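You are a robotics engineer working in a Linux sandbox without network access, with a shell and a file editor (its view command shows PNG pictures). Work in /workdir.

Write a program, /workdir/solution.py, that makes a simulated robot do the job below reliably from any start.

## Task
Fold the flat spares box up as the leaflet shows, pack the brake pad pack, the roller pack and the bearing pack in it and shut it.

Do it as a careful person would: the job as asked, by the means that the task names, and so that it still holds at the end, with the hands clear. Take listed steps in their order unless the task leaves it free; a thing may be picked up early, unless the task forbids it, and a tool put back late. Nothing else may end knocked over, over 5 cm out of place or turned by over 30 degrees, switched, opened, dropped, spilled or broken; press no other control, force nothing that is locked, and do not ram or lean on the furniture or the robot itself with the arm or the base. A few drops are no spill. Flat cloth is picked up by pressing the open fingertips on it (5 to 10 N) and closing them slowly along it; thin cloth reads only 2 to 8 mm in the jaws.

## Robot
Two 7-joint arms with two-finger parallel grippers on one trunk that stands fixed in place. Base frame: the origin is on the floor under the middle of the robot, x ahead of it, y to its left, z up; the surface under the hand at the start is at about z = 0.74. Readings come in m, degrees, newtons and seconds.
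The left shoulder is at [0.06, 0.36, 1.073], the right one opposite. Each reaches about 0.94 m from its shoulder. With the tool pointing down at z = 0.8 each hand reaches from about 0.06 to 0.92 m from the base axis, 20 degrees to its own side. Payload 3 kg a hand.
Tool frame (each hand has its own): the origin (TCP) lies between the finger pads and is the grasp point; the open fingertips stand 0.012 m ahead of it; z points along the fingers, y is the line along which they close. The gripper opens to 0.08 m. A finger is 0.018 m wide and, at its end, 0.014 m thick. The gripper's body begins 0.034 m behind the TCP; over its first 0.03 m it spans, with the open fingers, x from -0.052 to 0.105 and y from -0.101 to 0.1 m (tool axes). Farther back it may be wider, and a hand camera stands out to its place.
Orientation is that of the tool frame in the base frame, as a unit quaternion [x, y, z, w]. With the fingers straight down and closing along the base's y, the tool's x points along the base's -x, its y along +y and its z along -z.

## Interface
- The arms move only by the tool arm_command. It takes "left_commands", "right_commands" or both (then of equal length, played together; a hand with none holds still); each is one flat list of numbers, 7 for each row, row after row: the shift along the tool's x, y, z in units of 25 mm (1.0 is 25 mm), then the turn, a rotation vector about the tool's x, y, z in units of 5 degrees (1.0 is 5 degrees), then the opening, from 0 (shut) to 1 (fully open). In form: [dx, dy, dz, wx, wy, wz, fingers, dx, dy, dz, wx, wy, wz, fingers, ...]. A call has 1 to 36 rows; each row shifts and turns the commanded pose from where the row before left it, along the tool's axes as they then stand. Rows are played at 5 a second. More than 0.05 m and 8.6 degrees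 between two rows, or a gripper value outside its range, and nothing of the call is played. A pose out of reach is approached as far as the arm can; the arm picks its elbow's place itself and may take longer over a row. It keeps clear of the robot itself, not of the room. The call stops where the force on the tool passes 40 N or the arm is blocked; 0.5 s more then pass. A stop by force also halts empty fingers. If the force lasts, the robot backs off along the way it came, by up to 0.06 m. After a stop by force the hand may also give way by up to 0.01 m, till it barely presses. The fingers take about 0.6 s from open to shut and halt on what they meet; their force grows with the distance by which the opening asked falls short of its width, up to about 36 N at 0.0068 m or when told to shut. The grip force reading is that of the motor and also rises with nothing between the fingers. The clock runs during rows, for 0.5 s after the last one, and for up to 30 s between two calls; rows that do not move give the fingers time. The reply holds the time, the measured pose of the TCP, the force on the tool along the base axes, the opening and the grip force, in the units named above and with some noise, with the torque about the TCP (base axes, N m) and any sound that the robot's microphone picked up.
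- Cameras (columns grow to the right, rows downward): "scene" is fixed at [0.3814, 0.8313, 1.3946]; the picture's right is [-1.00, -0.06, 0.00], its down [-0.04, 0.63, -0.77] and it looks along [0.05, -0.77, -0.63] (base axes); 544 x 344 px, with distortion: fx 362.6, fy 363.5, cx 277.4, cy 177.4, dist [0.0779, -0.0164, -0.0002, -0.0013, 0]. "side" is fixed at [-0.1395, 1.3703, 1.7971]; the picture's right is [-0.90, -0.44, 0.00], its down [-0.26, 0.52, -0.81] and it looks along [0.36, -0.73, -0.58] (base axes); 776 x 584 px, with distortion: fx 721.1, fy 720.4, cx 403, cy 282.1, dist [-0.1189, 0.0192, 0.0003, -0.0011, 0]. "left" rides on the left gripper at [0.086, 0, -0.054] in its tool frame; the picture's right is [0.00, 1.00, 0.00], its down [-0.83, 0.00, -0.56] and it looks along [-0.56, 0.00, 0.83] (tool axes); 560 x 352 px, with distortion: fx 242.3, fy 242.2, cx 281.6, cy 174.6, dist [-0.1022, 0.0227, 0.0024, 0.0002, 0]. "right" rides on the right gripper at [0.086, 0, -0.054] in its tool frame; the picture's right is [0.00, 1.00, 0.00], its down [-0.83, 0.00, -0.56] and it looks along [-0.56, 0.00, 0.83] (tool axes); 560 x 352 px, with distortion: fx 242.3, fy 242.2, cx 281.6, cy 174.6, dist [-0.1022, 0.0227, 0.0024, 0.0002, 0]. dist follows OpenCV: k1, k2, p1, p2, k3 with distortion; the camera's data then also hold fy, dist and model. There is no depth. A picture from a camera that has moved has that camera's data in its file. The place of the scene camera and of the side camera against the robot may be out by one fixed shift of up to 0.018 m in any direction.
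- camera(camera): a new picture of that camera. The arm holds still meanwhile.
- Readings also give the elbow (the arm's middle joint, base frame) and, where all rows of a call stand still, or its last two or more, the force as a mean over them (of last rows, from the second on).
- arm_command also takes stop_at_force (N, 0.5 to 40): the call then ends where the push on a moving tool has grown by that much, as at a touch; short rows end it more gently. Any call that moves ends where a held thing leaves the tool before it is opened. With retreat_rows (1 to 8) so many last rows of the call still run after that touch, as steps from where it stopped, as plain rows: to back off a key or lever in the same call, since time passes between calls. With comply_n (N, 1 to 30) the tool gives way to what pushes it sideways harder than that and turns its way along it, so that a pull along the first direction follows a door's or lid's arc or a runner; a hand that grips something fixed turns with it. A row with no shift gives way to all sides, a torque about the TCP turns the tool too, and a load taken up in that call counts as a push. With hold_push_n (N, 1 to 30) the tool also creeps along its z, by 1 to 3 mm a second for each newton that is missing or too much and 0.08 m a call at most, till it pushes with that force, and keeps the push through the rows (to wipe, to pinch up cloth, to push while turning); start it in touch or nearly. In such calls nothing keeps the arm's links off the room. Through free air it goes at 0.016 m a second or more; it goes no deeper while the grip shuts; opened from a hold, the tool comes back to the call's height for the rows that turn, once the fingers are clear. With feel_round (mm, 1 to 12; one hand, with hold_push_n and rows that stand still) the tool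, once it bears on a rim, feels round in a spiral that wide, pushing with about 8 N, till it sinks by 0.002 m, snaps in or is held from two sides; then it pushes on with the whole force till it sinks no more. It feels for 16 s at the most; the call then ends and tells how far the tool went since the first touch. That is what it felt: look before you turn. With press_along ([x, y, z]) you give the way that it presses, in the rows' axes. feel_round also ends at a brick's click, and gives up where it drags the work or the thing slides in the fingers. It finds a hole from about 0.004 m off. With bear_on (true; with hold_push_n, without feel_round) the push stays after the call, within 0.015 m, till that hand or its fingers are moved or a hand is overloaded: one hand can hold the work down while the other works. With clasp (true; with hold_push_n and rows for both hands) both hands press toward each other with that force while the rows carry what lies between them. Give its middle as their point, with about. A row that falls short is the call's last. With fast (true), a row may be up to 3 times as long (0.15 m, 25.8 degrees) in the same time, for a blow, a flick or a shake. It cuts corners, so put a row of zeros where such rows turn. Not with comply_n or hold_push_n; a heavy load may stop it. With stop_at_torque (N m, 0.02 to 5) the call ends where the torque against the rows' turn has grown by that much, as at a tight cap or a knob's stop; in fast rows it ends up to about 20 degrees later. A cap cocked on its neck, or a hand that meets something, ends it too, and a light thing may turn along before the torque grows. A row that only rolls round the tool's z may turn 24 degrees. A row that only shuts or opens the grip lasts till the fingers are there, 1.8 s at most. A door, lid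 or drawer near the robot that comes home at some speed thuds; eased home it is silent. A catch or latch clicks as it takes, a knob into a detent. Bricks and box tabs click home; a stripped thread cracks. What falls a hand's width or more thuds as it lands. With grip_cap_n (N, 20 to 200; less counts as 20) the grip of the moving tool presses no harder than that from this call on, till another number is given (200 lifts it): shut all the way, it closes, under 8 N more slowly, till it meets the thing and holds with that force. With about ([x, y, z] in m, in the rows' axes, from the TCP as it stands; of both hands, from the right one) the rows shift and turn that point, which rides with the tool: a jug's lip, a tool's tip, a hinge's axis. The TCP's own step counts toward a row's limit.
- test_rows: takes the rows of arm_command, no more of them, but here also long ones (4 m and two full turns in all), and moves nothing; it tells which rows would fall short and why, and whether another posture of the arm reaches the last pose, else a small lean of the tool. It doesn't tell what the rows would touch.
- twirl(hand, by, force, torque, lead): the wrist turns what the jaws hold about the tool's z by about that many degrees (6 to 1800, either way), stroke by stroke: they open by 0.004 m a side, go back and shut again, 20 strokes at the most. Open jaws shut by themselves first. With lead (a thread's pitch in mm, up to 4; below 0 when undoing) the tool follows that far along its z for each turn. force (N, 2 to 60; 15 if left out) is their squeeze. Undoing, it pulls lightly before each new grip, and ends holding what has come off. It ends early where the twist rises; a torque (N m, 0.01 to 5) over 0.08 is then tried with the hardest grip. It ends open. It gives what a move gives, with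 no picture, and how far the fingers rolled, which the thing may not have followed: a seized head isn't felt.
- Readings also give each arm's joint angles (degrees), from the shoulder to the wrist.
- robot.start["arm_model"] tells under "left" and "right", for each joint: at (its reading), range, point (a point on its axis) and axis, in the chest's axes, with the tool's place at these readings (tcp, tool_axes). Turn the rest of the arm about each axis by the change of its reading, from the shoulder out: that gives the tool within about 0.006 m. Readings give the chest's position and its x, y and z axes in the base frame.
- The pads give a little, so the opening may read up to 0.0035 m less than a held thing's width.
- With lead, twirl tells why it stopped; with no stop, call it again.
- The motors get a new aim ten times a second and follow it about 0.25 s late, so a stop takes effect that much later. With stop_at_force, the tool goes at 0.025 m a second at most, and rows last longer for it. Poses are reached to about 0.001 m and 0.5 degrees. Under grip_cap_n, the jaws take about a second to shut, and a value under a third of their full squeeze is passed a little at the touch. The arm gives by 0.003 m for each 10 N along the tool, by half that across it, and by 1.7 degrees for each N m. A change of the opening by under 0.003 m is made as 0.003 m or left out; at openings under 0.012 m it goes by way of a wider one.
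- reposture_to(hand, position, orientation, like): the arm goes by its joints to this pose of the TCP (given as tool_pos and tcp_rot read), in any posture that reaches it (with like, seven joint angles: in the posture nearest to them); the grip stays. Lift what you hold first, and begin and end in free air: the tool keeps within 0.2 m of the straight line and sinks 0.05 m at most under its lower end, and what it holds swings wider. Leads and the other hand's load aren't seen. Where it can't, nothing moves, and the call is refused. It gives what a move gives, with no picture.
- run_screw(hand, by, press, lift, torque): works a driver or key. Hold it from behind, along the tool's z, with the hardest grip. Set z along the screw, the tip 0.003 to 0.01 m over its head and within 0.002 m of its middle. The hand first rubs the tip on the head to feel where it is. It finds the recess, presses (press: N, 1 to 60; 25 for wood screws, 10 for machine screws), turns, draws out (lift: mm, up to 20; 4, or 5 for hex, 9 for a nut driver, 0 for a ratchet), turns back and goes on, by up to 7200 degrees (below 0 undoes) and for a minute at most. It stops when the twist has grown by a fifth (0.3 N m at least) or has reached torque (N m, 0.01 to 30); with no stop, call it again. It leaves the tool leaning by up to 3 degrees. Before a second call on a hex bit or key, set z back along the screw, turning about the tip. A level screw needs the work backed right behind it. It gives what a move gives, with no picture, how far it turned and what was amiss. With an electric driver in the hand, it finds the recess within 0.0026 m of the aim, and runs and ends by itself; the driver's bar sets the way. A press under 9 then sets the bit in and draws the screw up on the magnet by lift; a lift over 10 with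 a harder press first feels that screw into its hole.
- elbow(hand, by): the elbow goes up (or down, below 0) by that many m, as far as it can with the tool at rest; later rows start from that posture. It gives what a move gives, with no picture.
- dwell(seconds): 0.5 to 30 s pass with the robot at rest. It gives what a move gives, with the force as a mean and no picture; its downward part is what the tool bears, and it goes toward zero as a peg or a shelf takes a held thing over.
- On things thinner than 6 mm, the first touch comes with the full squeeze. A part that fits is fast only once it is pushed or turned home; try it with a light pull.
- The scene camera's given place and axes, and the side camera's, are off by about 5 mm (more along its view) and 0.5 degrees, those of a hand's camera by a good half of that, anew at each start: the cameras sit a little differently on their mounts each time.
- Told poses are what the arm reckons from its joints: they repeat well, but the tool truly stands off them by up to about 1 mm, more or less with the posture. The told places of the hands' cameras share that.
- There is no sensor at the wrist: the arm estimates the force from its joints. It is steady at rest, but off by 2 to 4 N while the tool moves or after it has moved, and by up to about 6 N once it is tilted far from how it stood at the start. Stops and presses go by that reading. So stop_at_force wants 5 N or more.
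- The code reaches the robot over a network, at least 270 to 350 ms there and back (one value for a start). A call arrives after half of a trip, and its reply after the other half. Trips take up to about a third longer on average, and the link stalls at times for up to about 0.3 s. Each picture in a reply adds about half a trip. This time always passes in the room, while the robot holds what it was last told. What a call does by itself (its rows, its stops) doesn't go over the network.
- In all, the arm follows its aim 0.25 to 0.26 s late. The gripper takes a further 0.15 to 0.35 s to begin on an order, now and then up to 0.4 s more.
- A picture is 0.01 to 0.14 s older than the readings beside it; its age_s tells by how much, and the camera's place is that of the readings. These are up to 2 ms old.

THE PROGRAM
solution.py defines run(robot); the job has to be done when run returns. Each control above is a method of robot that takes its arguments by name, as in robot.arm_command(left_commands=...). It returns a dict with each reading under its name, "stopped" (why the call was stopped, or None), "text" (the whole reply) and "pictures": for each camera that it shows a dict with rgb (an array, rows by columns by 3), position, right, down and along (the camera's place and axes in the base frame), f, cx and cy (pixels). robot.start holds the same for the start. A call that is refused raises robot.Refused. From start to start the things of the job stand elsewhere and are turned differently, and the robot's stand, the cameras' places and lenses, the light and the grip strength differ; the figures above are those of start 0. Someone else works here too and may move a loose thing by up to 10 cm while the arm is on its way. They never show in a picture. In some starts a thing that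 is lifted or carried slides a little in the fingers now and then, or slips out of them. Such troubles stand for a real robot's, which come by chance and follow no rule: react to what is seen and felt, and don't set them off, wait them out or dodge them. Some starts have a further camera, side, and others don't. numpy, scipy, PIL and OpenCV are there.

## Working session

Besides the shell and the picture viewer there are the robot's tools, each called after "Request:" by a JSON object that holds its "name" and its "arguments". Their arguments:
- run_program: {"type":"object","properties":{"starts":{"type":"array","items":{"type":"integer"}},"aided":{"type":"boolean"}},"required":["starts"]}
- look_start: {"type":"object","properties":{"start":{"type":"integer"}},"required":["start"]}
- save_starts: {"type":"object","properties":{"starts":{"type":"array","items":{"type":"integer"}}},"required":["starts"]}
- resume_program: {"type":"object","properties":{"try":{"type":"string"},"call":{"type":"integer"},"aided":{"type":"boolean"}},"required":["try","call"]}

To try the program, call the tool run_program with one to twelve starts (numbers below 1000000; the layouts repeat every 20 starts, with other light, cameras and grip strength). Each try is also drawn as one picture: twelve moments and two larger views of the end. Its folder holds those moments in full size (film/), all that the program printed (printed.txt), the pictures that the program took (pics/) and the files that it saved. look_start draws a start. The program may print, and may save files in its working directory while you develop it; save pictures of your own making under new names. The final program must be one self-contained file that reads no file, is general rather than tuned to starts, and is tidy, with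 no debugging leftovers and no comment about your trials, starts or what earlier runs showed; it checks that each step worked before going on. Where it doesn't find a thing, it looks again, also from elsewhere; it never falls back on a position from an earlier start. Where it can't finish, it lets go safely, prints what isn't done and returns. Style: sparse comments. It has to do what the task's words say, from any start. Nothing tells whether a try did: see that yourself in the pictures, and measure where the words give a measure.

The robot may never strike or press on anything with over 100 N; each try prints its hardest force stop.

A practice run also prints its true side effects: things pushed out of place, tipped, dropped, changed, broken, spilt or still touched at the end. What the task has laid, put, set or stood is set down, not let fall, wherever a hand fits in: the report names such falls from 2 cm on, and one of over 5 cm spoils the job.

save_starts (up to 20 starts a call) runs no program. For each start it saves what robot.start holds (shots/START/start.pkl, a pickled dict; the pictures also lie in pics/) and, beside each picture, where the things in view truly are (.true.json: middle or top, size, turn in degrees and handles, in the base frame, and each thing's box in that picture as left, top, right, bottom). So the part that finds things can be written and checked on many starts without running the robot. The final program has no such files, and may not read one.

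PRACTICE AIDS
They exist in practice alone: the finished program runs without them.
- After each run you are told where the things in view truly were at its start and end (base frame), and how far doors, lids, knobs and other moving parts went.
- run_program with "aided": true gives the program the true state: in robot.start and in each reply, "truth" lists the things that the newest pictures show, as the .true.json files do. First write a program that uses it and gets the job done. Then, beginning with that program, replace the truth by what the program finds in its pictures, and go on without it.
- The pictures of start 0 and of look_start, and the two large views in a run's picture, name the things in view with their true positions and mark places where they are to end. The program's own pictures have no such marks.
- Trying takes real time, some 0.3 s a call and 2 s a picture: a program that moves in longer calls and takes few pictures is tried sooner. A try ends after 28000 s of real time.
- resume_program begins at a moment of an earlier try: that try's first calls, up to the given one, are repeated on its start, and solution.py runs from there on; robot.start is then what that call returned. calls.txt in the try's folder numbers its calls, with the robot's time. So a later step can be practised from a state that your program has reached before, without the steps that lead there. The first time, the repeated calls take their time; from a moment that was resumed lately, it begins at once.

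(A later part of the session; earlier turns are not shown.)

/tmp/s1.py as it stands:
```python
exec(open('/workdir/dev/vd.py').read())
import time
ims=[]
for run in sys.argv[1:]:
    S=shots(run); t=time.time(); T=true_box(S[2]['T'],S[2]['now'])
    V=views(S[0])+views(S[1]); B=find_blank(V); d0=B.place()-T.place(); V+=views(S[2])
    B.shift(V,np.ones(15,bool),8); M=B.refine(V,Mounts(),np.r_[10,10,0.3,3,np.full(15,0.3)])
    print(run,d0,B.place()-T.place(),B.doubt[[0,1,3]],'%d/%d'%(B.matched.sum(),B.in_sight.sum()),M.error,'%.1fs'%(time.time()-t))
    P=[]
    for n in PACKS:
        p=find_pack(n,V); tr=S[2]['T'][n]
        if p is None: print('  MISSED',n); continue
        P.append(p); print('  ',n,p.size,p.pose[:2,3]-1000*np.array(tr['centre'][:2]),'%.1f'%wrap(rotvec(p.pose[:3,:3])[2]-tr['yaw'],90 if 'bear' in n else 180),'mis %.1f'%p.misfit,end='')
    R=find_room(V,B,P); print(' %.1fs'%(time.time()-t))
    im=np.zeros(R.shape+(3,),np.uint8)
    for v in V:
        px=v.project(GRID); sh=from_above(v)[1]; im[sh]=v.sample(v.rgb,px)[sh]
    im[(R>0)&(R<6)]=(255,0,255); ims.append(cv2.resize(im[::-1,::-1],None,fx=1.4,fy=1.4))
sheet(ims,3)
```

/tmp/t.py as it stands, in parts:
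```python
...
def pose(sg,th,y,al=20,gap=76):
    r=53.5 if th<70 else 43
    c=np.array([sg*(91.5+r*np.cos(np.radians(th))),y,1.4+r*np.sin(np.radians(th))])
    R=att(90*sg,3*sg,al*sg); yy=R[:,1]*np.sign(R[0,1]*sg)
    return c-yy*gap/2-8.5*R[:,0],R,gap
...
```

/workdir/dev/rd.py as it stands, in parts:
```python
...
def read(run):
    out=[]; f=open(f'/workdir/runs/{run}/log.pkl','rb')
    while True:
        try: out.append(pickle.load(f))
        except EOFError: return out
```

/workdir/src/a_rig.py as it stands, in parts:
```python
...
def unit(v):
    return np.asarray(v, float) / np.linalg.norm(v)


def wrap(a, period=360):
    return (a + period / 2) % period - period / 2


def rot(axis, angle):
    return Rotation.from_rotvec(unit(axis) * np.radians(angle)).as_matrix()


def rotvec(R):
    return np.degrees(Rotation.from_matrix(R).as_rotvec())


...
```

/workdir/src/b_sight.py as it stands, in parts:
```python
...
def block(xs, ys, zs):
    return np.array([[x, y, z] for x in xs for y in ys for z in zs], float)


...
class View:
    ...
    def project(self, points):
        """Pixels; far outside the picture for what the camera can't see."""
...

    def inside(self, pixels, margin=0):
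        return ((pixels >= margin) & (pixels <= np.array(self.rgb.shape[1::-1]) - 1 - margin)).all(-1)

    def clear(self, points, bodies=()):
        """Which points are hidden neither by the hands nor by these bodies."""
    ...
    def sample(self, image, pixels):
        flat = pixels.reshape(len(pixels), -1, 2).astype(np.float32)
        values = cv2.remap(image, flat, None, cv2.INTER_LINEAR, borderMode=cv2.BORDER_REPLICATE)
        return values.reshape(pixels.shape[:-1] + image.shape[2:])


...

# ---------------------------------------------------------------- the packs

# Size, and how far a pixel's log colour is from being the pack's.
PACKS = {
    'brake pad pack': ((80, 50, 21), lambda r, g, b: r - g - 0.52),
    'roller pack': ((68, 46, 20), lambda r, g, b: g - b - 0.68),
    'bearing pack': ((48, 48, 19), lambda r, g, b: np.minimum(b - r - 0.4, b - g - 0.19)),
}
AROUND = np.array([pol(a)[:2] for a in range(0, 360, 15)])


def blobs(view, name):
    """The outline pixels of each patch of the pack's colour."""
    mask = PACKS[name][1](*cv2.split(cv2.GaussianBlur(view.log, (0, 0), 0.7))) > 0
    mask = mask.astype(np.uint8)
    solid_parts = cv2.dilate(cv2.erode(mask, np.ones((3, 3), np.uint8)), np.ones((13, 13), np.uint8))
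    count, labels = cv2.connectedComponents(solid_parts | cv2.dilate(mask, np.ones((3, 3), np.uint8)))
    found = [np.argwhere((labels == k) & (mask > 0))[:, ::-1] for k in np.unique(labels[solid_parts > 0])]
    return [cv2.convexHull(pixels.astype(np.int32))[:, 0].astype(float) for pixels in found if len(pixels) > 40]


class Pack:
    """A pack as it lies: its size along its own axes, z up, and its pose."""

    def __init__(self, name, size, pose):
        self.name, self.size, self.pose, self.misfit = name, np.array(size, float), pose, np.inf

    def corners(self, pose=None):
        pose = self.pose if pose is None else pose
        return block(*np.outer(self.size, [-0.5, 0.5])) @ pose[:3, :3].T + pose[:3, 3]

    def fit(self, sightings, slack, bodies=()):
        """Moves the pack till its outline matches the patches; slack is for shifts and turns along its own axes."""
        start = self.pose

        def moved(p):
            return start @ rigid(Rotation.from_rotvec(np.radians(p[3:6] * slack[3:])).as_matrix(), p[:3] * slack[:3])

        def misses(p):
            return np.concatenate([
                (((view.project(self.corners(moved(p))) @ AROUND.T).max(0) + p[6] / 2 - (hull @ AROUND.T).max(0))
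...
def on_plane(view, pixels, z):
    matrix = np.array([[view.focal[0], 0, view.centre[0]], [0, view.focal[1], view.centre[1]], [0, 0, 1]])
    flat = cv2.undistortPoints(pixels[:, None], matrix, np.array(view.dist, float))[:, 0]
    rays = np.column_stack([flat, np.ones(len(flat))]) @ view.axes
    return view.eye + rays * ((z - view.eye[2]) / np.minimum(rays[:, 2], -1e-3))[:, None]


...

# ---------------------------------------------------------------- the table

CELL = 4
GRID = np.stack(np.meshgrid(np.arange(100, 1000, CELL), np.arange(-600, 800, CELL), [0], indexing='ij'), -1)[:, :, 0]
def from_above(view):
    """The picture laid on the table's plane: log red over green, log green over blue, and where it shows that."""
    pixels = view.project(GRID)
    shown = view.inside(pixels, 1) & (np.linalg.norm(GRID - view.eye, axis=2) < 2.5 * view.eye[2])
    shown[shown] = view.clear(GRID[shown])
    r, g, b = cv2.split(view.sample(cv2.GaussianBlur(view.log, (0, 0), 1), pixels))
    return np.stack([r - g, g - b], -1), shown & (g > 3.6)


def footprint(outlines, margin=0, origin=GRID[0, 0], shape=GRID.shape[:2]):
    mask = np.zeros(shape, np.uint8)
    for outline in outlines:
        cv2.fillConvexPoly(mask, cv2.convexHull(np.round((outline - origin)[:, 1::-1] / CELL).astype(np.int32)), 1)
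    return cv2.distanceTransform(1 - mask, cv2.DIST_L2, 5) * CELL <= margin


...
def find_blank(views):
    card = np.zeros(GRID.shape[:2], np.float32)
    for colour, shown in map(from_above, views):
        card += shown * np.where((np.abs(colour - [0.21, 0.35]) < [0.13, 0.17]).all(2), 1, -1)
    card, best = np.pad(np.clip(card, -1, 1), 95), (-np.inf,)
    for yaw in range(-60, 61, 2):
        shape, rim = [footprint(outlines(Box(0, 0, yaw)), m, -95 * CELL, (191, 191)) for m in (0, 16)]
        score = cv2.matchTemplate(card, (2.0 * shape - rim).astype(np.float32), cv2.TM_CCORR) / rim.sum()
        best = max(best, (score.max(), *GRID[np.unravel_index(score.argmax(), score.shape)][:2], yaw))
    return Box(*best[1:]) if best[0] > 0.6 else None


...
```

View /tmp/a.png

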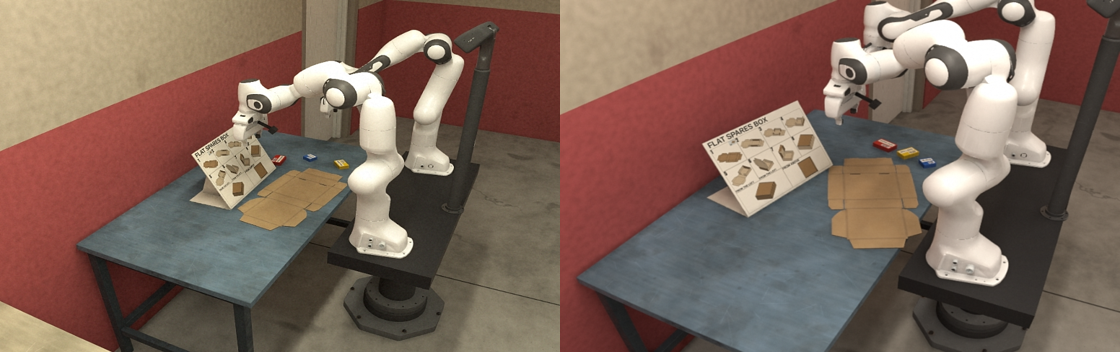

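```bash
cd /workdir; cp -r src /tmp/src_old; python3 - <<'EOF'
s=open('src/b_sight.py').read()
a=s.index("# ---------------------------------------------------------------- the packs"); b=s.index("# ---------------------------------------------------------------- the table")
new='''# ---------------------------------------------------------------- the packs

# Size, and a test for the pack's colour in log red, green and blue.
PACKS = {
    'brake pad pack': ((80, 50, 21), lambda r, g, b: r - g > 0.52),
    'roller pack': ((68, 46, 20), lambda r, g, b: g - b > 0.68),
    'bearing pack': ((48, 48, 19), lambda r, g, b: (b - r > 0.4) & (b - g > 0.19)),
}
FINE = 1.5
PATCH = FINE * np.stack(np.meshgrid(np.arange(-66, 67), np.arange(-66, 67), [0], indexing='ij'), -1)[:, :, 0]


def hue(log):
    return log[..., :2] - log[..., 1:]


def is_card(colour):
    return (np.abs(colour - [0.21, 0.35]) < [0.13, 0.17]).all(-1)


class Pack:
    """A pack as it lies: its middle, its yaw and its size along its own axes."""

    def __init__(self, name, at, yaw, size):
        self.name, self.at, self.yaw, self.size = name, np.array(at, float), yaw, np.array(size, float)

    def corners(self):
        return block(*np.outer(self.size, [-0.5, 0.5])) @ rot(Z, self.yaw).T + self.at


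def sightings(view, name, z):
    """Where the patches of the pack's colour lie, if at height z, and their areas in pixels."""
    mask = PACKS[name][1](*cv2.split(cv2.GaussianBlur(view.log, (0, 0), 0.7))).astype(np.uint8)
    _, _, stats, middles = cv2.connectedComponentsWithStats(cv2.morphologyEx(mask, cv2.MORPH_OPEN, np.ones((3, 3), np.uint8)))
    found = [(view.on_plane(middle, z), area) for middle, area in zip(middles[1:], stats[1:, cv2.CC_STAT_AREA])]
    return [(p, area) for p, area in found if area > 25 and 150 < p[0] < 850 and abs(p[1]) < 600
            and area * (np.linalg.norm(p - view.eye) / view.focal[0]) ** 2 < 9000]


def evidence(view, name, points, bodies):
    """How much the picture speaks for the pack at these points: its colour does most, labels and glare less."""
    pixels = view.project(points)
    shown = view.inside(pixels, 1)
    shown[shown] = view.clear(points[shown], bodies)
    log = view.sample(view.log, pixels)
    colour, light = hue(log), log[..., 1]
    tests = {n: test(*cv2.split(log)) for n, (_, test) in PACKS.items()}
    plain = shown & ~np.any(list(tests.values()), 0)
    score = np.where(plain, 0.7, -1)
    for ground, alike, brighter in ((plain & is_card(colour), 0.09, 9), (plain & ~is_card(colour) & (light < 5.2), 0.13, 0.3)):
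        if ground.sum() > 1500:
            score[(np.abs(colour - np.median(colour[ground], 0)) < alike).all(-1)
                  & (light < np.median(light[ground]) + brighter)] = -1
    return (np.where(tests[name], 1.2, score) * shown).astype(np.float32)


def match_pack(name, size, at, yaws, maps):
    """The best fit of the pack's outline near at: its score from -1 to 1, and the pack."""
    best = -1, None
    for yaw in yaws:
        total, weight, corners = 0, 0, Pack(name, at, yaw, size).corners()
        for view, score in maps:
            shadow = view.eye + (corners - view.eye) * ((at[2] - view.eye[2]) / (corners[:, 2:] - view.eye[2]))
            shape, rim = [footprint([shadow], margin, at - 44 * FINE, (89, 89), FINE) for margin in (0, 6)]
            mould = (2.0 * shape - rim).astype(np.float32)
            total = total + cv2.matchTemplate(score, mould, cv2.TM_CCORR) / rim.sum()
            weight = weight + cv2.matchTemplate(np.float32(score != 0), np.abs(mould), cv2.TM_CCORR) / rim.sum()
        total /= np.maximum(weight, 0.85)
        if total.max() > best[0]:
            best = total.max(), Pack(name, at + PATCH[44:, 44:][np.unravel_index(total.argmax(), total.shape)], yaw, size)
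    return best


def find_pack(name, views, floor=0, bodies=()):
    """The pack lying on any of its faces, or None."""
    (a, b, c), best, tried = PACKS[name][0], (0.6, None), []
    for spot, _ in sorted((s for view in views for s in sightings(view, name, floor + c / 2)), key=lambda s: -s[1]):
        if len(tried) == 4 or any(np.linalg.norm(spot - other) < 25 for other in tried):
            continue
        tried.append(spot)
        for size, odds in (((a, b, c), 0), ((a, c, b), 0.08), ((b, c, a), 0.1)):
            at = np.r_[spot[:2], floor + size[2] / 2]
            maps = [(view, evidence(view, name, at + PATCH, bodies)) for view in views if view.faces(at)]
            if not maps:
                continue
            score, pack = match_pack(name, size, at, np.arange(0, 180, 6), maps)
            if score - odds > best[0] - 0.05:
                score, pack = match_pack(name, size, at, pack.yaw + np.arange(-4, 5), maps)
                best = max(best, (score - odds, pack), key=lambda b: b[0])
                pack.score = score #dbg
        if best[0] > 0.8:
            break
    return best[1]


'''
s=s[:a]+new+s[b:]
s=s.replace('''    def inside(self, pixels''','''    def on_plane(self, pixel, z):
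        matrix = np.array([[self.focal[0], 0, self.centre[0]], [0, self.focal[1], self.centre[1]], [0, 0, 1]])
        ray = np.r_[cv2.undistortPoints(pixel[None, None], matrix, np.array(self.dist, float))[0, 0], 1] @ self.axes
        return self.eye + ray * (z - self.eye[2]) / min(ray[2], -1e-3)

    def faces(self, point):
        """Whether the camera looks down on this point, not too flatly."""
        return self.inside(self.project(point), -10) and unit(self.eye - point)[2] > 0.45

    def inside(self, pixels''')
s=s.replace('''def footprint(outlines, margin=0, origin=GRID[0, 0], shape=GRID.shape[:2]):
    mask = np.zeros(shape, np.uint8)
    for outline in outlines:
        cv2.fillConvexPoly(mask, cv2.convexHull(np.round((outline - origin)[:, 1::-1] / CELL).astype(np.int32)), 1)
    return cv2.distanceTransform(1 - mask, cv2.DIST_L2, 5) * CELL <= margin''','''def footprint(outlines, margin=0, origin=GRID[0, 0], shape=GRID.shape[:2], cell=CELL):
    mask = np.zeros(shape, np.uint8)
    for outline in outlines:
        cv2.fillConvexPoly(mask, cv2.convexHull(np.int32(16 * (outline - origin)[:, 1::-1] / cell)), 1, shift=4)
    return cv2.distanceTransform(1 - mask, cv2.DIST_L2, 5) * cell <= margin''')
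s=s.replace('''    r, g, b = cv2.split(view.sample(cv2.GaussianBlur(view.log, (0, 0), 1), pixels))
    return np.stack([r - g, g - b], -1), shown & (g > 3.6)''','''    log = view.sample(cv2.GaussianBlur(view.log, (0, 0), 1), pixels)
    return hue(log), shown & (log[..., 1] > 3.6)''')
s=s.replace("np.where((np.abs(colour - [0.21, 0.35]) < [0.13, 0.17]).all(2), 1, -1)","np.where(is_card(colour), 1, -1)")
open('src/b_sight.py','w').write(s)
t=open('/tmp/s1.py').read()
t=t.replace("p.size,p.pose[:2,3]-1000*np.array(tr['centre'][:2]),'%.1f'%wrap(rotvec(p.pose[:3,:3])[2]-tr['yaw'],90 if 'bear' in n else 180),'mis %.1f'%p.misfit","p.size[2],p.at[:2]-1000*np.array(tr['centre'][:2]),'%.1f'%wrap(p.yaw-tr['yaw'],90 if 'bear' in n else 180),'sc %.2f'%p.score")
open('/tmp/s1.py','w').write(t)
EOF
python3 /tmp/s1.py 067_start{0,5,7,8,11,16}
```

```text
067_start0 [-4.3 -0.8 -0.3] [-1.1 -0.1  0. ] [0.5 0.5 0.1] 608/621 [-1.3  3.4 -4.1 -0.1  0.1  0.2  0.2  0.  -0.4  0.2 -0.1  0.3] 0.8s
   brake pad pack 21.0 [ 0.  -0.8] 0.0 sc 0.86   roller pack 20.0 [ 0.4 -1.9] -1.0 sc 0.77   bearing pack 19.0 [-1.  -0.5] 0.0 sc 0.84 5.9s
067_start5 [ 0.7 -0.  -0.3] [0.5 0.9 0. ] [0.5 0.5 0.1] 623/640 [ 0.8 -0.5  3.1  0.2 -0.1  0.2 -2.   1.8 -0.4 -0.1 -0.2  0. ] 0.8s
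   brake pad pack 21.0 [ 2.2 -0.4] -1.0 sc 0.76   roller pack 20.0 [1.2 0.1] -1.0 sc 0.73   bearing pack 19.0 [0.9 0.6] 1.0 sc 0.84 8.4s
067_start7 [-2.4 -1.   0.2] [ 0.2  1.  -0. ] [0.4 0.5 0.1] 635/646 [ 0.4  1.8  0.9 -0.1  0.3  0.   3.8  4.   1.6  0.1 -0.   0.1] 0.9s
   brake pad pack 21.0 [1.3 1. ] -1.0 sc 0.84   roller pack 20.0 [-0.4 -0.2] 3.0 sc 0.75   bearing pack 19.0 [-0.3  0.1] -1.0 sc 0.89 3.6s
067_start8 [-1.1 -1.  -0.1] [-0.3 -0.4 -0.1] [0.5 0.5 0.1] 571/580 [ 0.7  0.3  0.7  0.1 -0.1  0.   1.4  5.5 -1.8 -0.1  0.1 -0. ] 0.8s
   brake pad pack 21.0 [-0.7 -2.1] 0.0 sc 0.77   roller pack 20.0 [-1.4 -0.9] 2.0 sc 0.81   bearing pack 19.0 [-1.1 -0.4] -1.0 sc 0.88 4.8s
067_start11 [-2.1  2.1 -0.3] [-0.2  1.6 -0. ] [0.5 0.5 0.1] 567/583 [ 0.1  0.8  2.8 -0.   0.2 -0.1  0.7  4.  -0.6  0.1 -0.2  0.2] 0.8s
   brake pad pack 21.0 [0.4 1.3] -1.0 sc 0.83   roller pack 20.0 [-0.7  0.5] 0.0 sc 0.85   bearing pack 19.0 [0.4 2.2] 0.0 sc 0.87 3.9s
067_start16 [-1.6 -3.6 -0.8] [0.2 0.7 0.1] [0.5 0.5 0.1] 633/685 [ 0.2  0.  -4.9  0.1  0.1 -0.1  2.1  3.2 -0.9  0.1  0.3  0.2] 0.8s
   brake pad pack 21.0 [0.  0.6] 1.0 sc 0.78   roller pack 20.0 [2.2 1.4] 0.0 sc 0.77   bearing pack 19.0 [1.3 0. ] 0.0 sc 0.76 10.0s
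```

Request:
{"name": "run_program", "arguments": {"starts": [1,3,4,6,9,10,12], "aided": true}}

```text
start 1: the program ran to its end; ended at 7 s after 6 calls; force stops 0; side effects: none; picture: runs/068_start1/film.png
truly, at the start (base frame, m): flat spares box middle [0.468, 0.262, 0.741], turned -5.0 degrees; brake pad pack middle [0.381, -0.174, 0.75], turned 15.0 degrees; flat spares box inside top [0.468, 0.263, 0.743], turned -5.0 degrees; roller pack middle [0.529, -0.141, 0.75], turned -27.0 degrees; bearing pack middle [0.407, -0.078, 0.749], turned 32.0 degrees; flat spares box front wall middle [0.458, 0.149, 0.741], turned to -0.0 degrees (shut 90.0, open 0.0); flat spares box wall top middle [0.455, 0.119, 0.741], turned to -0.0 degrees (shut 90.0, open 0.0); flat spares box right side middle [0.586, 0.251, 0.741], turned to 0.0 degrees (shut 90.0, open 0.0); flat spares box left side middle [0.35, 0.272, 0.741], turned to 0.0 degrees (shut 90.0, open 0.0); flat spares box right front ear middle [0.575, 0.139, 0.741], turned to -0.0 degrees (shut 90.0, open 0.0); flat spares box inner wall middle [0.452, 0.09, 0.741], turned to -0.0 degrees (shut 90.0, open 0.0); flat spares box back wall middle [0.478, 0.374, 0.741], turned to -0.0 degrees (shut 90.0, open 0.0); flat spares box left front ear middle [0.34, 0.16, 0.741], turned to -0.0 degrees (shut 90.0, open 0.0); flat spares box right back ear middle [0.596, 0.363, 0.741], turned to 0.0 degrees (shut 90.0, open 0.0); leaflet middle [0.751, 0.251, 0.873], turned -102.0 degrees; flat spares box left back ear middle [0.361, 0.384, 0.741], turned to 0.0 degrees (shut 90.0, open 0.0)
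truly, at the end (base frame, m): flat spares box middle [0.468, 0.262, 0.741], turned -5.0 degrees; brake pad pack middle [0.381, -0.174, 0.75], turned 15.0 degrees; flat spares box inside top [0.468, 0.263, 0.743], turned -5.0 degrees; roller pack middle [0.529, -0.141, 0.75], turned -27.0 degrees; bearing pack middle [0.407, -0.078, 0.749], turned 32.0 degrees; flat spares box wall top middle [0.455, 0.119, 0.741], turned to -0.0 degrees (shut 90.0, open 0.0); flat spares box inner wall middle [0.452, 0.09, 0.741], turned to -0.0 degrees (shut 90.0, open 0.0); flat spares box front wall middle [0.458, 0.149, 0.741], turned to -0.0 degrees (shut 90.0, open 0.0); flat spares box back wall middle [0.478, 0.374, 0.741], turned to -0.0 degrees (shut 90.0, open 0.0); flat spares box lid middle [0.488, 0.482, 0.741], turned to 0.0 degrees (shut 90.0, open 0.0); flat spares box right back ear middle [0.596, 0.363, 0.741], turned to 0.0 degrees (shut 90.0, open 0.0); flat spares box right lid wing middle [0.595, 0.476, 0.741], turned to 0.0 degrees (shut 90.0, open 0.0); flat spares box right front ear middle [0.575, 0.139, 0.741], turned to -0.0 degrees (shut 90.0, open 0.0); flat spares box left front ear middle [0.34, 0.16, 0.741], turned to -0.0 degrees (shut 90.0, open 0.0); flat spares box left back ear middle [0.361, 0.384, 0.741], turned to 0.0 degrees (shut 90.0, open 0.0); flat spares box left lid wing middle [0.381, 0.495, 0.741], turned to 0.0 degrees (shut 90.0, open 0.0)
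truly, parts that move: flat spares box front wall turns from 90 (shut) to 0 (open) degrees: -0 at the start, -0 to -0 on the way, -0 at the end; flat spares box wall top turns from 90 (shut) to 0 (open) degrees: -0 at the start, -0 to -0 on the way, -0 at the end; flat spares box right side turns from 90 (shut) to 0 (open) degrees: 0 at the start, 0 to 0 on the way, 0 at the end; flat spares box left side turns from 90 (shut) to 0 (open) degrees: 0 at the start, 0 to 0 on the way, 0 at the end; flat spares box right front ear turns from 90 (shut) to 0 (open) degrees: -0 at the start, -0 to -0 on the way, -0 at the end; flat spares box inner wall turns from 90 (shut) to 0 (open) degrees: -0 at the start, -0 to -0 on the way, -0 at the end; flat spares box back wall turns from 90 (shut) to 0 (open) degrees: -0 at the start, -0 to -0 on the way, -0 at the end; flat spares box left front ear turns from 90 (shut) to 0 (open) degrees: -0 at the start, -0 to -0 on the way, -0 at the end
sw left 2 [   4.  -10.  -10.  146.   -2.   44. -100.] right 8 [ 28.  19.  24. 110. -10.  53. -28.]

start 3: the program ran to its end; ended at 8 s after 6 calls; force stops 0; side effects: none; picture: runs/068_start3/film.png
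truly, at the start (base frame, m): flat spares box middle [0.412, 0.055, 0.741], turned 7.0 degrees; brake pad pack middle [0.333, -0.18, 0.75], turned 125.0 degrees; flat spares box inside top [0.411, 0.057, 0.743], turned 7.0 degrees; roller pack middle [0.462, -0.253, 0.75], turned 105.0 degrees; bearing pack middle [0.593, -0.128, 0.749], turned 89.0 degrees; flat spares box right back ear middle [0.514, 0.182, 0.741], turned to 0.0 degrees (shut 90.0, open 0.0); leaflet middle [0.751, 0.285, 0.873], turned -78.0 degrees; flat spares box right side middle [0.529, 0.071, 0.741], turned to 0.0 degrees (shut 90.0, open 0.0); flat spares box right lid wing middle [0.489, 0.292, 0.741], turned to 0.0 degrees (shut 90.0, open 0.0); flat spares box back wall middle [0.397, 0.168, 0.741], turned to -0.0 degrees (shut 90.0, open 0.0); flat spares box lid middle [0.383, 0.275, 0.741], turned to 0.0 degrees (shut 90.0, open 0.0); flat spares box inner wall middle [0.434, -0.116, 0.741], turned to -0.0 degrees (shut 90.0, open 0.0); flat spares box right front ear middle [0.543, -0.041, 0.741], turned to -0.0 degrees (shut 90.0, open 0.0); flat spares box left back ear middle [0.28, 0.152, 0.741], turned to 0.0 degrees (shut 90.0, open 0.0); flat spares box wall top middle [0.43, -0.087, 0.741], turned to -0.0 degrees (shut 90.0, open 0.0); flat spares box lid flap middle [0.37, 0.377, 0.741], turned to 0.0 degrees (shut 90.0, open 0.0)
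truly, at the end (base frame, m): flat spares box middle [0.412, 0.055, 0.741], turned 7.0 degrees; brake pad pack middle [0.333, -0.18, 0.75], turned 125.0 degrees; flat spares box inside top [0.411, 0.057, 0.743], turned 7.0 degrees; roller pack middle [0.462, -0.253, 0.75], turned 105.0 degrees; bearing pack middle [0.593, -0.128, 0.749], turned 89.0 degrees; flat spares box wall top middle [0.43, -0.087, 0.741], turned to -0.0 degrees (shut 90.0, open 0.0); flat spares box inner wall middle [0.434, -0.116, 0.741], turned to -0.0 degrees (shut 90.0, open 0.0); flat spares box back wall middle [0.397, 0.168, 0.741], turned to -0.0 degrees (shut 90.0, open 0.0); flat spares box front wall middle [0.426, -0.057, 0.741], turned to -0.0 degrees (shut 90.0, open 0.0); flat spares box lid middle [0.383, 0.275, 0.741], turned to 0.0 degrees (shut 90.0, open 0.0); flat spares box right back ear middle [0.514, 0.182, 0.741], turned to 0.0 degrees (shut 90.0, open 0.0); flat spares box right lid wing middle [0.489, 0.292, 0.741], turned to 0.0 degrees (shut 90.0, open 0.0); flat spares box right front ear middle [0.543, -0.041, 0.741], turned to -0.0 degrees (shut 90.0, open 0.0); flat spares box left front ear middle [0.309, -0.072, 0.741], turned to -0.0 degrees (shut 90.0, open 0.0); flat spares box left back ear middle [0.28, 0.152, 0.741], turned to 0.0 degrees (shut 90.0, open 0.0); flat spares box left lid wing middle [0.276, 0.264, 0.741], turned to 0.0 degrees (shut 90.0, open 0.0)
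truly, parts that move: flat spares box right back ear turns from 90 (shut) to 0 (open) degrees: 0 at the start, 0 to 0 on the way, 0 at the end; flat spares box right side turns from 90 (shut) to 0 (open) degrees: 0 at the start, 0 to 0 on the way, 0 at the end; flat spares box right lid wing turns from 90 (shut) to 0 (open) degrees: 0 at the start, 0 to 0 on the way, 0 at the end; flat spares box back wall turns from 90 (shut) to 0 (open) degrees: -0 at the start, -0 to -0 on the way, -0 at the end; flat spares box lid turns from 90 (shut) to 0 (open) degrees: 0 at the start, 0 to 0 on the way, 0 at the end; flat spares box inner wall turns from 90 (shut) to 0 (open) degrees: -0 at the start, -0 to -0 on the way, -0 at the end; flat spares box right front ear turns from 90 (shut) to 0 (open) degrees: -0 at the start, -0 to -0 on the way, -0 at the end; flat spares box left back ear turns from 90 (shut) to 0 (open) degrees: 0 at the start, 0 to 0 on the way, 0 at the end
sw left -0 [ 23. -20.   1. 156.   0.  44. -60.] right -2 [ 20.  -8.  16. 143.   3.  44. -63.]

start 4: the program ran to its end; ended at 7 s after 6 calls; force stops 0; side effects: none; picture: runs/068_start4/film.png
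truly, at the start (base frame, m): flat spares box middle [0.491, 0.104, 0.741], turned -5.0 degrees; brake pad pack middle [0.353, -0.164, 0.75], turned 145.0 degrees; flat spares box inside top [0.491, 0.106, 0.743], turned -5.0 degrees; roller pack middle [0.375, -0.283, 0.75], turned -162.0 degrees; bearing pack middle [0.473, -0.189, 0.749], turned -166.0 degrees; leaflet middle [0.776, 0.161, 0.873], turned -98.0 degrees; flat spares box right side middle [0.608, 0.094, 0.741], turned to 0.0 degrees (shut 90.0, open 0.0); flat spares box right back ear middle [0.618, 0.206, 0.741], turned to 0.0 degrees (shut 90.0, open 0.0); flat spares box back wall middle [0.501, 0.217, 0.741], turned to -0.0 degrees (shut 90.0, open 0.0); flat spares box right front ear middle [0.598, -0.018, 0.741], turned to -0.0 degrees (shut 90.0, open 0.0); flat spares box right lid wing middle [0.618, 0.318, 0.741], turned to 0.0 degrees (shut 90.0, open 0.0); flat spares box front wall middle [0.48, -0.008, 0.741], turned to -0.0 degrees (shut 90.0, open 0.0); flat spares box lid middle [0.511, 0.325, 0.741], turned to 0.0 degrees (shut 90.0, open 0.0); flat spares box wall top middle [0.478, -0.038, 0.741], turned to -0.0 degrees (shut 90.0, open 0.0); flat spares box left side middle [0.373, 0.115, 0.741], turned to 0.0 degrees (shut 90.0, open 0.0); flat spares box left back ear middle [0.383, 0.227, 0.741], turned to 0.0 degrees (shut 90.0, open 0.0)
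truly, at the end (base frame, m): flat spares box middle [0.491, 0.104, 0.741], turned -5.0 degrees; brake pad pack middle [0.353, -0.164, 0.75], turned 145.0 degrees; flat spares box inside top [0.491, 0.106, 0.743], turned -5.0 degrees; roller pack middle [0.375, -0.283, 0.75], turned -162.0 degrees; bearing pack middle [0.473, -0.189, 0.749], turned -166.0 degrees; flat spares box wall top middle [0.478, -0.038, 0.741], turned to -0.0 degrees (shut 90.0, open 0.0); flat spares box inner wall middle [0.475, -0.067, 0.741], turned to -0.0 degrees (shut 90.0, open 0.0); flat spares box front wall middle [0.48, -0.008, 0.741], turned to -0.0 degrees (shut 90.0, open 0.0); flat spares box back wall middle [0.501, 0.217, 0.741], turned to -0.0 degrees (shut 90.0, open 0.0); flat spares box lid middle [0.511, 0.325, 0.741], turned to 0.0 degrees (shut 90.0, open 0.0); flat spares box right back ear middle [0.618, 0.206, 0.741], turned to 0.0 degrees (shut 90.0, open 0.0); flat spares box right lid wing middle [0.618, 0.318, 0.741], turned to 0.0 degrees (shut 90.0, open 0.0); flat spares box right front ear middle [0.598, -0.018, 0.741], turned to -0.0 degrees (shut 90.0, open 0.0); flat spares box left front ear middle [0.363, 0.003, 0.741], turned to -0.0 degrees (shut 90.0, open 0.0); flat spares box left back ear middle [0.383, 0.227, 0.741], turned to 0.0 degrees (shut 90.0, open 0.0); flat spares box left lid wing middle [0.404, 0.338, 0.741], turned to 0.0 degrees (shut 90.0, open 0.0)
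truly, parts that move: flat spares box right side turns from 90 (shut) to 0 (open) degrees: 0 at the start, 0 to 0 on the way, 0 at the end; flat spares box right back ear turns from 90 (shut) to 0 (open) degrees: 0 at the start, 0 to 0 on the way, 0 at the end; flat spares box back wall turns from 90 (shut) to 0 (open) degrees: -0 at the start, -0 to -0 on the way, -0 at the end; flat spares box right front ear turns from 90 (shut) to 0 (open) degrees: -0 at the start, -0 to -0 on the way, -0 at the end; flat spares box right lid wing turns from 90 (shut) to 0 (open) degrees: 0 at the start, 0 to 0 on the way, 0 at the end; flat spares box front wall turns from 90 (shut) to 0 (open) degrees: -0 at the start, -0 to -0 on the way, -0 at the end; flat spares box lid turns from 90 (shut) to 0 (open) degrees: 0 at the start, 0 to 0 on the way, 0 at the end; flat spares box wall top turns from 90 (shut) to 0 (open) degrees: -0 at the start, -0 to -0 on the way, -0 at the end
sw left 0 [ 14.  -4.  -0. 139.   0.  45. -82.] right 1 [ 20.   3.  18. 130.  -2.  46. -47.]

start 6: the program ran to its end; ended at 8 s after 6 calls; force stops 0; side effects: none; picture: runs/068_start6/film.png
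truly, at the start (base frame, m): flat spares box middle [0.466, 0.101, 0.741], turned -1.0 degrees; brake pad pack middle [0.499, -0.216, 0.75], turned 54.0 degrees; flat spares box inside top [0.466, 0.102, 0.743], turned -1.0 degrees; roller pack middle [0.345, -0.142, 0.75], turned -88.0 degrees; bearing pack middle [0.258, -0.203, 0.749], turned -64.0 degrees; leaflet middle [0.79, 0.177, 0.873], turned -87.0 degrees; flat spares box right back ear middle [0.587, 0.211, 0.741], turned to 0.0 degrees (shut 90.0, open 0.0); flat spares box right side middle [0.584, 0.098, 0.741], turned to 0.0 degrees (shut 90.0, open 0.0); flat spares box right lid wing middle [0.579, 0.323, 0.741], turned to 0.0 degrees (shut 90.0, open 0.0); flat spares box right front ear middle [0.582, -0.014, 0.741], turned to -0.0 degrees (shut 90.0, open 0.0); flat spares box back wall middle [0.469, 0.214, 0.741], turned to -0.0 degrees (shut 90.0, open 0.0); flat spares box inner wall middle [0.462, -0.072, 0.741], turned to -0.0 degrees (shut 90.0, open 0.0); flat spares box lid middle [0.471, 0.322, 0.741], turned to 0.0 degrees (shut 90.0, open 0.0); flat spares box front wall middle [0.464, -0.013, 0.741], turned to -0.0 degrees (shut 90.0, open 0.0); flat spares box wall top middle [0.463, -0.042, 0.741], turned to -0.0 degrees (shut 90.0, open 0.0); flat spares box left front ear middle [0.346, -0.009, 0.741], turned to -0.0 degrees (shut 90.0, open 0.0)
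truly, at the end (base frame, m): flat spares box middle [0.466, 0.101, 0.741], turned -1.0 degrees; brake pad pack middle [0.499, -0.216, 0.75], turned 54.0 degrees; flat spares box inside top [0.466, 0.102, 0.743], turned -1.0 degrees; roller pack middle [0.345, -0.142, 0.75], turned -88.0 degrees; bearing pack middle [0.258, -0.203, 0.749], turned -64.0 degrees; flat spares box wall top middle [0.463, -0.042, 0.741], turned to -0.0 degrees (shut 90.0, open 0.0); flat spares box inner wall middle [0.462, -0.072, 0.741], turned to -0.0 degrees (shut 90.0, open 0.0); flat spares box front wall middle [0.464, -0.013, 0.741], turned to -0.0 degrees (shut 90.0, open 0.0); flat spares box back wall middle [0.469, 0.214, 0.741], turned to -0.0 degrees (shut 90.0, open 0.0); flat spares box lid middle [0.471, 0.322, 0.741], turned to 0.0 degrees (shut 90.0, open 0.0); flat spares box right back ear middle [0.587, 0.211, 0.741], turned to 0.0 degrees (shut 90.0, open 0.0); flat spares box right lid wing middle [0.579, 0.323, 0.741], turned to 0.0 degrees (shut 90.0, open 0.0); flat spares box left front ear middle [0.346, -0.009, 0.741], turned to -0.0 degrees (shut 90.0, open 0.0); flat spares box right front ear middle [0.582, -0.014, 0.741], turned to -0.0 degrees (shut 90.0, open 0.0); flat spares box left back ear middle [0.351, 0.216, 0.741], turned to 0.0 degrees (shut 90.0, open 0.0); flat spares box left lid wing middle [0.363, 0.328, 0.741], turned to 0.0 degrees (shut 90.0, open 0.0)
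truly, parts that move: flat spares box right back ear turns from 90 (shut) to 0 (open) degrees: 0 at the start, 0 to 0 on the way, 0 at the end; flat spares box right side turns from 90 (shut) to 0 (open) degrees: 0 at the start, 0 to 0 on the way, 0 at the end; flat spares box right lid wing turns from 90 (shut) to 0 (open) degrees: 0 at the start, 0 to 0 on the way, 0 at the end; flat spares box right front ear turns from 90 (shut) to 0 (open) degrees: -0 at the start, -0 to -0 on the way, -0 at the end; flat spares box back wall turns from 90 (shut) to 0 (open) degrees: -0 at the start, -0 to -0 on the way, -0 at the end; flat spares box inner wall turns from 90 (shut) to 0 (open) degrees: -0 at the start, -0 to -0 on the way, -0 at the end; flat spares box lid turns from 90 (shut) to 0 (open) degrees: 0 at the start, 0 to 0 on the way, 0 at the end; flat spares box front wall turns from 90 (shut) to 0 (open) degrees: -0 at the start, -0 to -0 on the way, -0 at the end
sw left -0 [ 14. -10.   0. 146.   0.  44. -77.] right 0 [ 18.   1.  20. 133.  -1.  46. -51.]

start 9: the program ran to its end; ended at 8 s after 6 calls; force stops 0; side effects: none; picture: runs/068_start9/film.png
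truly, at the start (base frame, m): flat spares box middle [0.503, 0.165, 0.741], turned -19.0 degrees; brake pad pack middle [0.49, -0.122, 0.75], turned -41.0 degrees; flat spares box inside top [0.504, 0.167, 0.743], turned -19.0 degrees; roller pack middle [0.671, -0.195, 0.75], turned -165.0 degrees; bearing pack middle [0.681, -0.019, 0.749], turned -18.0 degrees; flat spares box back wall middle [0.54, 0.272, 0.741], turned to -0.0 degrees (shut 90.0, open 0.0); flat spares box right side middle [0.615, 0.126, 0.741], turned to 0.0 degrees (shut 90.0, open 0.0); flat spares box right back ear middle [0.652, 0.233, 0.741], turned to 0.0 degrees (shut 90.0, open 0.0); flat spares box left side middle [0.392, 0.204, 0.741], turned to 0.0 degrees (shut 90.0, open 0.0); flat spares box left back ear middle [0.429, 0.31, 0.741], turned to 0.0 degrees (shut 90.0, open 0.0); flat spares box front wall middle [0.467, 0.058, 0.741], turned to -0.0 degrees (shut 90.0, open 0.0); flat spares box lid middle [0.576, 0.374, 0.741], turned to 0.0 degrees (shut 90.0, open 0.0); flat spares box right front ear middle [0.578, 0.02, 0.741], turned to -0.0 degrees (shut 90.0, open 0.0); flat spares box wall top middle [0.457, 0.03, 0.741], turned to -0.0 degrees (shut 90.0, open 0.0); flat spares box right lid wing middle [0.679, 0.342, 0.741], turned to 0.0 degrees (shut 90.0, open 0.0); flat spares box left front ear middle [0.355, 0.097, 0.741], turned to -0.0 degrees (shut 90.0, open 0.0)
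truly, at the end (base frame, m): flat spares box middle [0.503, 0.165, 0.741], turned -19.0 degrees; brake pad pack middle [0.49, -0.122, 0.75], turned -41.0 degrees; flat spares box inside top [0.504, 0.167, 0.743], turned -19.0 degrees; roller pack middle [0.671, -0.195, 0.75], turned -165.0 degrees; bearing pack middle [0.681, -0.019, 0.749], turned -18.0 degrees; flat spares box wall top middle [0.457, 0.03, 0.741], turned to -0.0 degrees (shut 90.0, open 0.0); flat spares box inner wall middle [0.447, 0.002, 0.741], turned to -0.0 degrees (shut 90.0, open 0.0); flat spares box front wall middle [0.467, 0.058, 0.741], turned to -0.0 degrees (shut 90.0, open 0.0); flat spares box back wall middle [0.54, 0.272, 0.741], turned to -0.0 degrees (shut 90.0, open 0.0); flat spares box lid middle [0.576, 0.374, 0.741], turned to 0.0 degrees (shut 90.0, open 0.0); flat spares box right back ear middle [0.652, 0.233, 0.741], turned to 0.0 degrees (shut 90.0, open 0.0); flat spares box right lid wing middle [0.679, 0.342, 0.741], turned to 0.0 degrees (shut 90.0, open 0.0); flat spares box left front ear middle [0.355, 0.097, 0.741], turned to -0.0 degrees (shut 90.0, open 0.0); flat spares box right front ear middle [0.578, 0.02, 0.741], turned to -0.0 degrees (shut 90.0, open 0.0); flat spares box left back ear middle [0.429, 0.31, 0.741], turned to 0.0 degrees (shut 90.0, open 0.0); flat spares box left lid wing middle [0.475, 0.412, 0.741], turned to 0.0 degrees (shut 90.0, open 0.0)
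truly, parts that move: flat spares box back wall turns from 90 (shut) to 0 (open) degrees: -0 at the start, -0 to -0 on the way, -0 at the end; flat spares box right side turns from 90 (shut) to 0 (open) degrees: 0 at the start, 0 to 0 on the way, 0 at the end; flat spares box right back ear turns from 90 (shut) to 0 (open) degrees: 0 at the start, 0 to 0 on the way, 0 at the end; flat spares box left side turns from 90 (shut) to 0 (open) degrees: 0 at the start, 0 to 0 on the way, 0 at the end; flat spares box left back ear turns from 90 (shut) to 0 (open) degrees: 0 at the start, 0 to 0 on the way, 0 at the end; flat spares box front wall turns from 90 (shut) to 0 (open) degrees: -0 at the start, -0 to -0 on the way, -0 at the end; flat spares box lid turns from 90 (shut) to 0 (open) degrees: 0 at the start, 0 to 0 on the way, 0 at the end; flat spares box right front ear turns from 90 (shut) to 0 (open) degrees: -0 at the start, -0 to -0 on the way, -0 at the end
sw left 0 [   6.    2.    1.  132.    0.   46. -102.] right 3 [ 24.   8.  21. 125.  -4.  48. -24.]

start 10: the program ran to its end; ended at 8 s after 6 calls; force stops 0; side effects: none; picture: runs/068_start10/film.png
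truly, at the start (base frame, m): flat spares box middle [0.407, 0.083, 0.741], turned 10.0 degrees; brake pad pack middle [0.447, -0.259, 0.75], turned 27.0 degrees; flat spares box inside top [0.407, 0.085, 0.743], turned 10.0 degrees; roller pack middle [0.554, -0.22, 0.75], turned 171.0 degrees; bearing pack middle [0.447, -0.158, 0.749], turned 86.0 degrees; leaflet middle [0.823, 0.163, 0.873], turned -95.0 degrees; flat spares box right side middle [0.524, 0.103, 0.741], turned to 0.0 degrees (shut 90.0, open 0.0); flat spares box inner wall middle [0.436, -0.087, 0.741], turned to -0.0 degrees (shut 90.0, open 0.0); flat spares box right back ear middle [0.505, 0.214, 0.741], turned to 0.0 degrees (shut 90.0, open 0.0); flat spares box right front ear middle [0.542, -0.008, 0.741], turned to -0.0 degrees (shut 90.0, open 0.0); flat spares box wall top middle [0.431, -0.058, 0.741], turned to -0.0 degrees (shut 90.0, open 0.0); flat spares box front wall middle [0.426, -0.028, 0.741], turned to -0.0 degrees (shut 90.0, open 0.0); flat spares box left front ear middle [0.31, -0.047, 0.741], turned to -0.0 degrees (shut 90.0, open 0.0); flat spares box right lid wing middle [0.476, 0.323, 0.741], turned to 0.0 degrees (shut 90.0, open 0.0); flat spares box back wall middle [0.389, 0.195, 0.741], turned to -0.0 degrees (shut 90.0, open 0.0); flat spares box lid middle [0.371, 0.301, 0.741], turned to 0.0 degrees (shut 90.0, open 0.0)
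truly, at the end (base frame, m): flat spares box middle [0.407, 0.083, 0.741], turned 10.0 degrees; brake pad pack middle [0.447, -0.259, 0.75], turned 27.0 degrees; flat spares box inside top [0.407, 0.085, 0.743], turned 10.0 degrees; roller pack middle [0.554, -0.22, 0.75], turned 171.0 degrees; bearing pack middle [0.447, -0.158, 0.749], turned 86.0 degrees; flat spares box wall top middle [0.431, -0.058, 0.741], turned to -0.0 degrees (shut 90.0, open 0.0); flat spares box inner wall middle [0.436, -0.087, 0.741], turned to -0.0 degrees (shut 90.0, open 0.0); flat spares box front wall middle [0.426, -0.028, 0.741], turned to -0.0 degrees (shut 90.0, open 0.0); flat spares box back wall middle [0.389, 0.195, 0.741], turned to -0.0 degrees (shut 90.0, open 0.0); flat spares box lid middle [0.371, 0.301, 0.741], turned to 0.0 degrees (shut 90.0, open 0.0); flat spares box right back ear middle [0.505, 0.214, 0.741], turned to 0.0 degrees (shut 90.0, open 0.0); flat spares box right lid wing middle [0.476, 0.323, 0.741], turned to 0.0 degrees (shut 90.0, open 0.0); flat spares box right front ear middle [0.542, -0.008, 0.741], turned to -0.0 degrees (shut 90.0, open 0.0); flat spares box left front ear middle [0.31, -0.047, 0.741], turned to -0.0 degrees (shut 90.0, open 0.0); flat spares box left back ear middle [0.272, 0.175, 0.741], turned to 0.0 degrees (shut 90.0, open 0.0); flat spares box left lid wing middle [0.264, 0.287, 0.741], turned to 0.0 degrees (shut 90.0, open 0.0)
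truly, parts that move: flat spares box right side turns from 90 (shut) to 0 (open) degrees: 0 at the start, 0 to 0 on the way, 0 at the end; flat spares box inner wall turns from 90 (shut) to 0 (open) degrees: -0 at the start, -0 to -0 on the way, -0 at the end; flat spares box right back ear turns from 90 (shut) to 0 (open) degrees: 0 at the start, 0 to 0 on the way, 0 at the end; flat spares box right front ear turns from 90 (shut) to 0 (open) degrees: -0 at the start, -0 to -0 on the way, -0 at the end; flat spares box wall top turns from 90 (shut) to 0 (open) degrees: -0 at the start, -0 to -0 on the way, -0 at the end; flat spares box front wall turns from 90 (shut) to 0 (open) degrees: -0 at the start, -0 to -0 on the way, -0 at the end; flat spares box left front ear turns from 90 (shut) to 0 (open) degrees: -0 at the start, -0 to -0 on the way, -0 at the end; flat spares box right lid wing turns from 90 (shut) to 0 (open) degrees: 0 at the start, 0 to 0 on the way, 0 at the end
sw left -0 [ 20. -24.   1. 159.   1.  45. -60.] right -1 [ 20.  -4.  18. 140.   2.  45. -64.]

start 12: the program ran to its end; ended at 7 s after 6 calls; force stops 0; side effects: none; picture: runs/068_start12/film.png
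truly, at the start (base frame, m): flat spares box middle [0.414, 0.204, 0.741], turned 11.0 degrees; brake pad pack middle [0.306, -0.018, 0.75], turned -65.0 degrees; flat spares box inside top [0.414, 0.206, 0.743], turned 11.0 degrees; roller pack middle [0.348, -0.141, 0.75], turned 43.0 degrees; bearing pack middle [0.459, -0.095, 0.749], turned -122.0 degrees; leaflet middle [0.715, 0.253, 0.873], turned -92.0 degrees; flat spares box inner wall middle [0.447, 0.035, 0.741], turned to -0.0 degrees (shut 90.0, open 0.0); flat spares box right side middle [0.53, 0.227, 0.741], turned to 0.0 degrees (shut 90.0, open 0.0); flat spares box right back ear middle [0.508, 0.338, 0.741], turned to 0.0 degrees (shut 90.0, open 0.0); flat spares box wall top middle [0.442, 0.064, 0.741], turned to -0.0 degrees (shut 90.0, open 0.0); flat spares box right front ear middle [0.552, 0.117, 0.741], turned to -0.0 degrees (shut 90.0, open 0.0); flat spares box front wall middle [0.436, 0.093, 0.741], turned to -0.0 degrees (shut 90.0, open 0.0); flat spares box right lid wing middle [0.477, 0.446, 0.741], turned to 0.0 degrees (shut 90.0, open 0.0); flat spares box back wall middle [0.393, 0.316, 0.741], turned to -0.0 degrees (shut 90.0, open 0.0); flat spares box left front ear middle [0.32, 0.071, 0.741], turned to -0.0 degrees (shut 90.0, open 0.0); flat spares box lid middle [0.372, 0.422, 0.741], turned to 0.0 degrees (shut 90.0, open 0.0)
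truly, at the end (base frame, m): flat spares box middle [0.414, 0.204, 0.741], turned 11.0 degrees; brake pad pack middle [0.306, -0.018, 0.75], turned -65.0 degrees; flat spares box inside top [0.414, 0.206, 0.743], turned 11.0 degrees; roller pack middle [0.348, -0.141, 0.75], turned 43.0 degrees; bearing pack middle [0.459, -0.095, 0.749], turned -122.0 degrees; flat spares box wall top middle [0.442, 0.064, 0.741], turned to -0.0 degrees (shut 90.0, open 0.0); flat spares box inner wall middle [0.447, 0.035, 0.741], turned to -0.0 degrees (shut 90.0, open 0.0); flat spares box front wall middle [0.436, 0.093, 0.741], turned to -0.0 degrees (shut 90.0, open 0.0); flat spares box back wall middle [0.393, 0.316, 0.741], turned to -0.0 degrees (shut 90.0, open 0.0); flat spares box lid middle [0.372, 0.422, 0.741], turned to 0.0 degrees (shut 90.0, open 0.0); flat spares box right back ear middle [0.508, 0.338, 0.741], turned to 0.0 degrees (shut 90.0, open 0.0); flat spares box right lid wing middle [0.477, 0.446, 0.741], turned to 0.0 degrees (shut 90.0, open 0.0); flat spares box left front ear middle [0.32, 0.071, 0.741], turned to -0.0 degrees (shut 90.0, open 0.0); flat spares box right front ear middle [0.552, 0.117, 0.741], turned to -0.0 degrees (shut 90.0, open 0.0); flat spares box left back ear middle [0.277, 0.292, 0.741], turned to 0.0 degrees (shut 90.0, open 0.0); flat spares box left lid wing middle [0.266, 0.404, 0.741], turned to 0.0 degrees (shut 90.0, open 0.0)
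truly, parts that move: flat spares box inner wall turns from 90 (shut) to 0 (open) degrees: -0 at the start, -0 to -0 on the way, -0 at the end; flat spares box right side turns from 90 (shut) to 0 (open) degrees: 0 at the start, 0 to 0 on the way, 0 at the end; flat spares box right back ear turns from 90 (shut) to 0 (open) degrees: 0 at the start, 0 to 0 on the way, 0 at the end; flat spares box wall top turns from 90 (shut) to 0 (open) degrees: -0 at the start, -0 to -0 on the way, -0 at the end; flat spares box right front ear turns from 90 (shut) to 0 (open) degrees: -0 at the start, -0 to -0 on the way, -0 at the end; flat spares box front wall turns from 90 (shut) to 0 (open) degrees: -0 at the start, -0 to -0 on the way, -0 at the end; flat spares box right lid wing turns from 90 (shut) to 0 (open) degrees: 0 at the start, 0 to 0 on the way, 0 at the end; flat spares box back wall turns from 90 (shut) to 0 (open) degrees: -0 at the start, -0 to -0 on the way, -0 at the end
sw left 5 [  9. -28. -10. 163.  -6.  45. -74.] right 4 [ 28.  10.  20. 121.  -5.  49. -50.]
```

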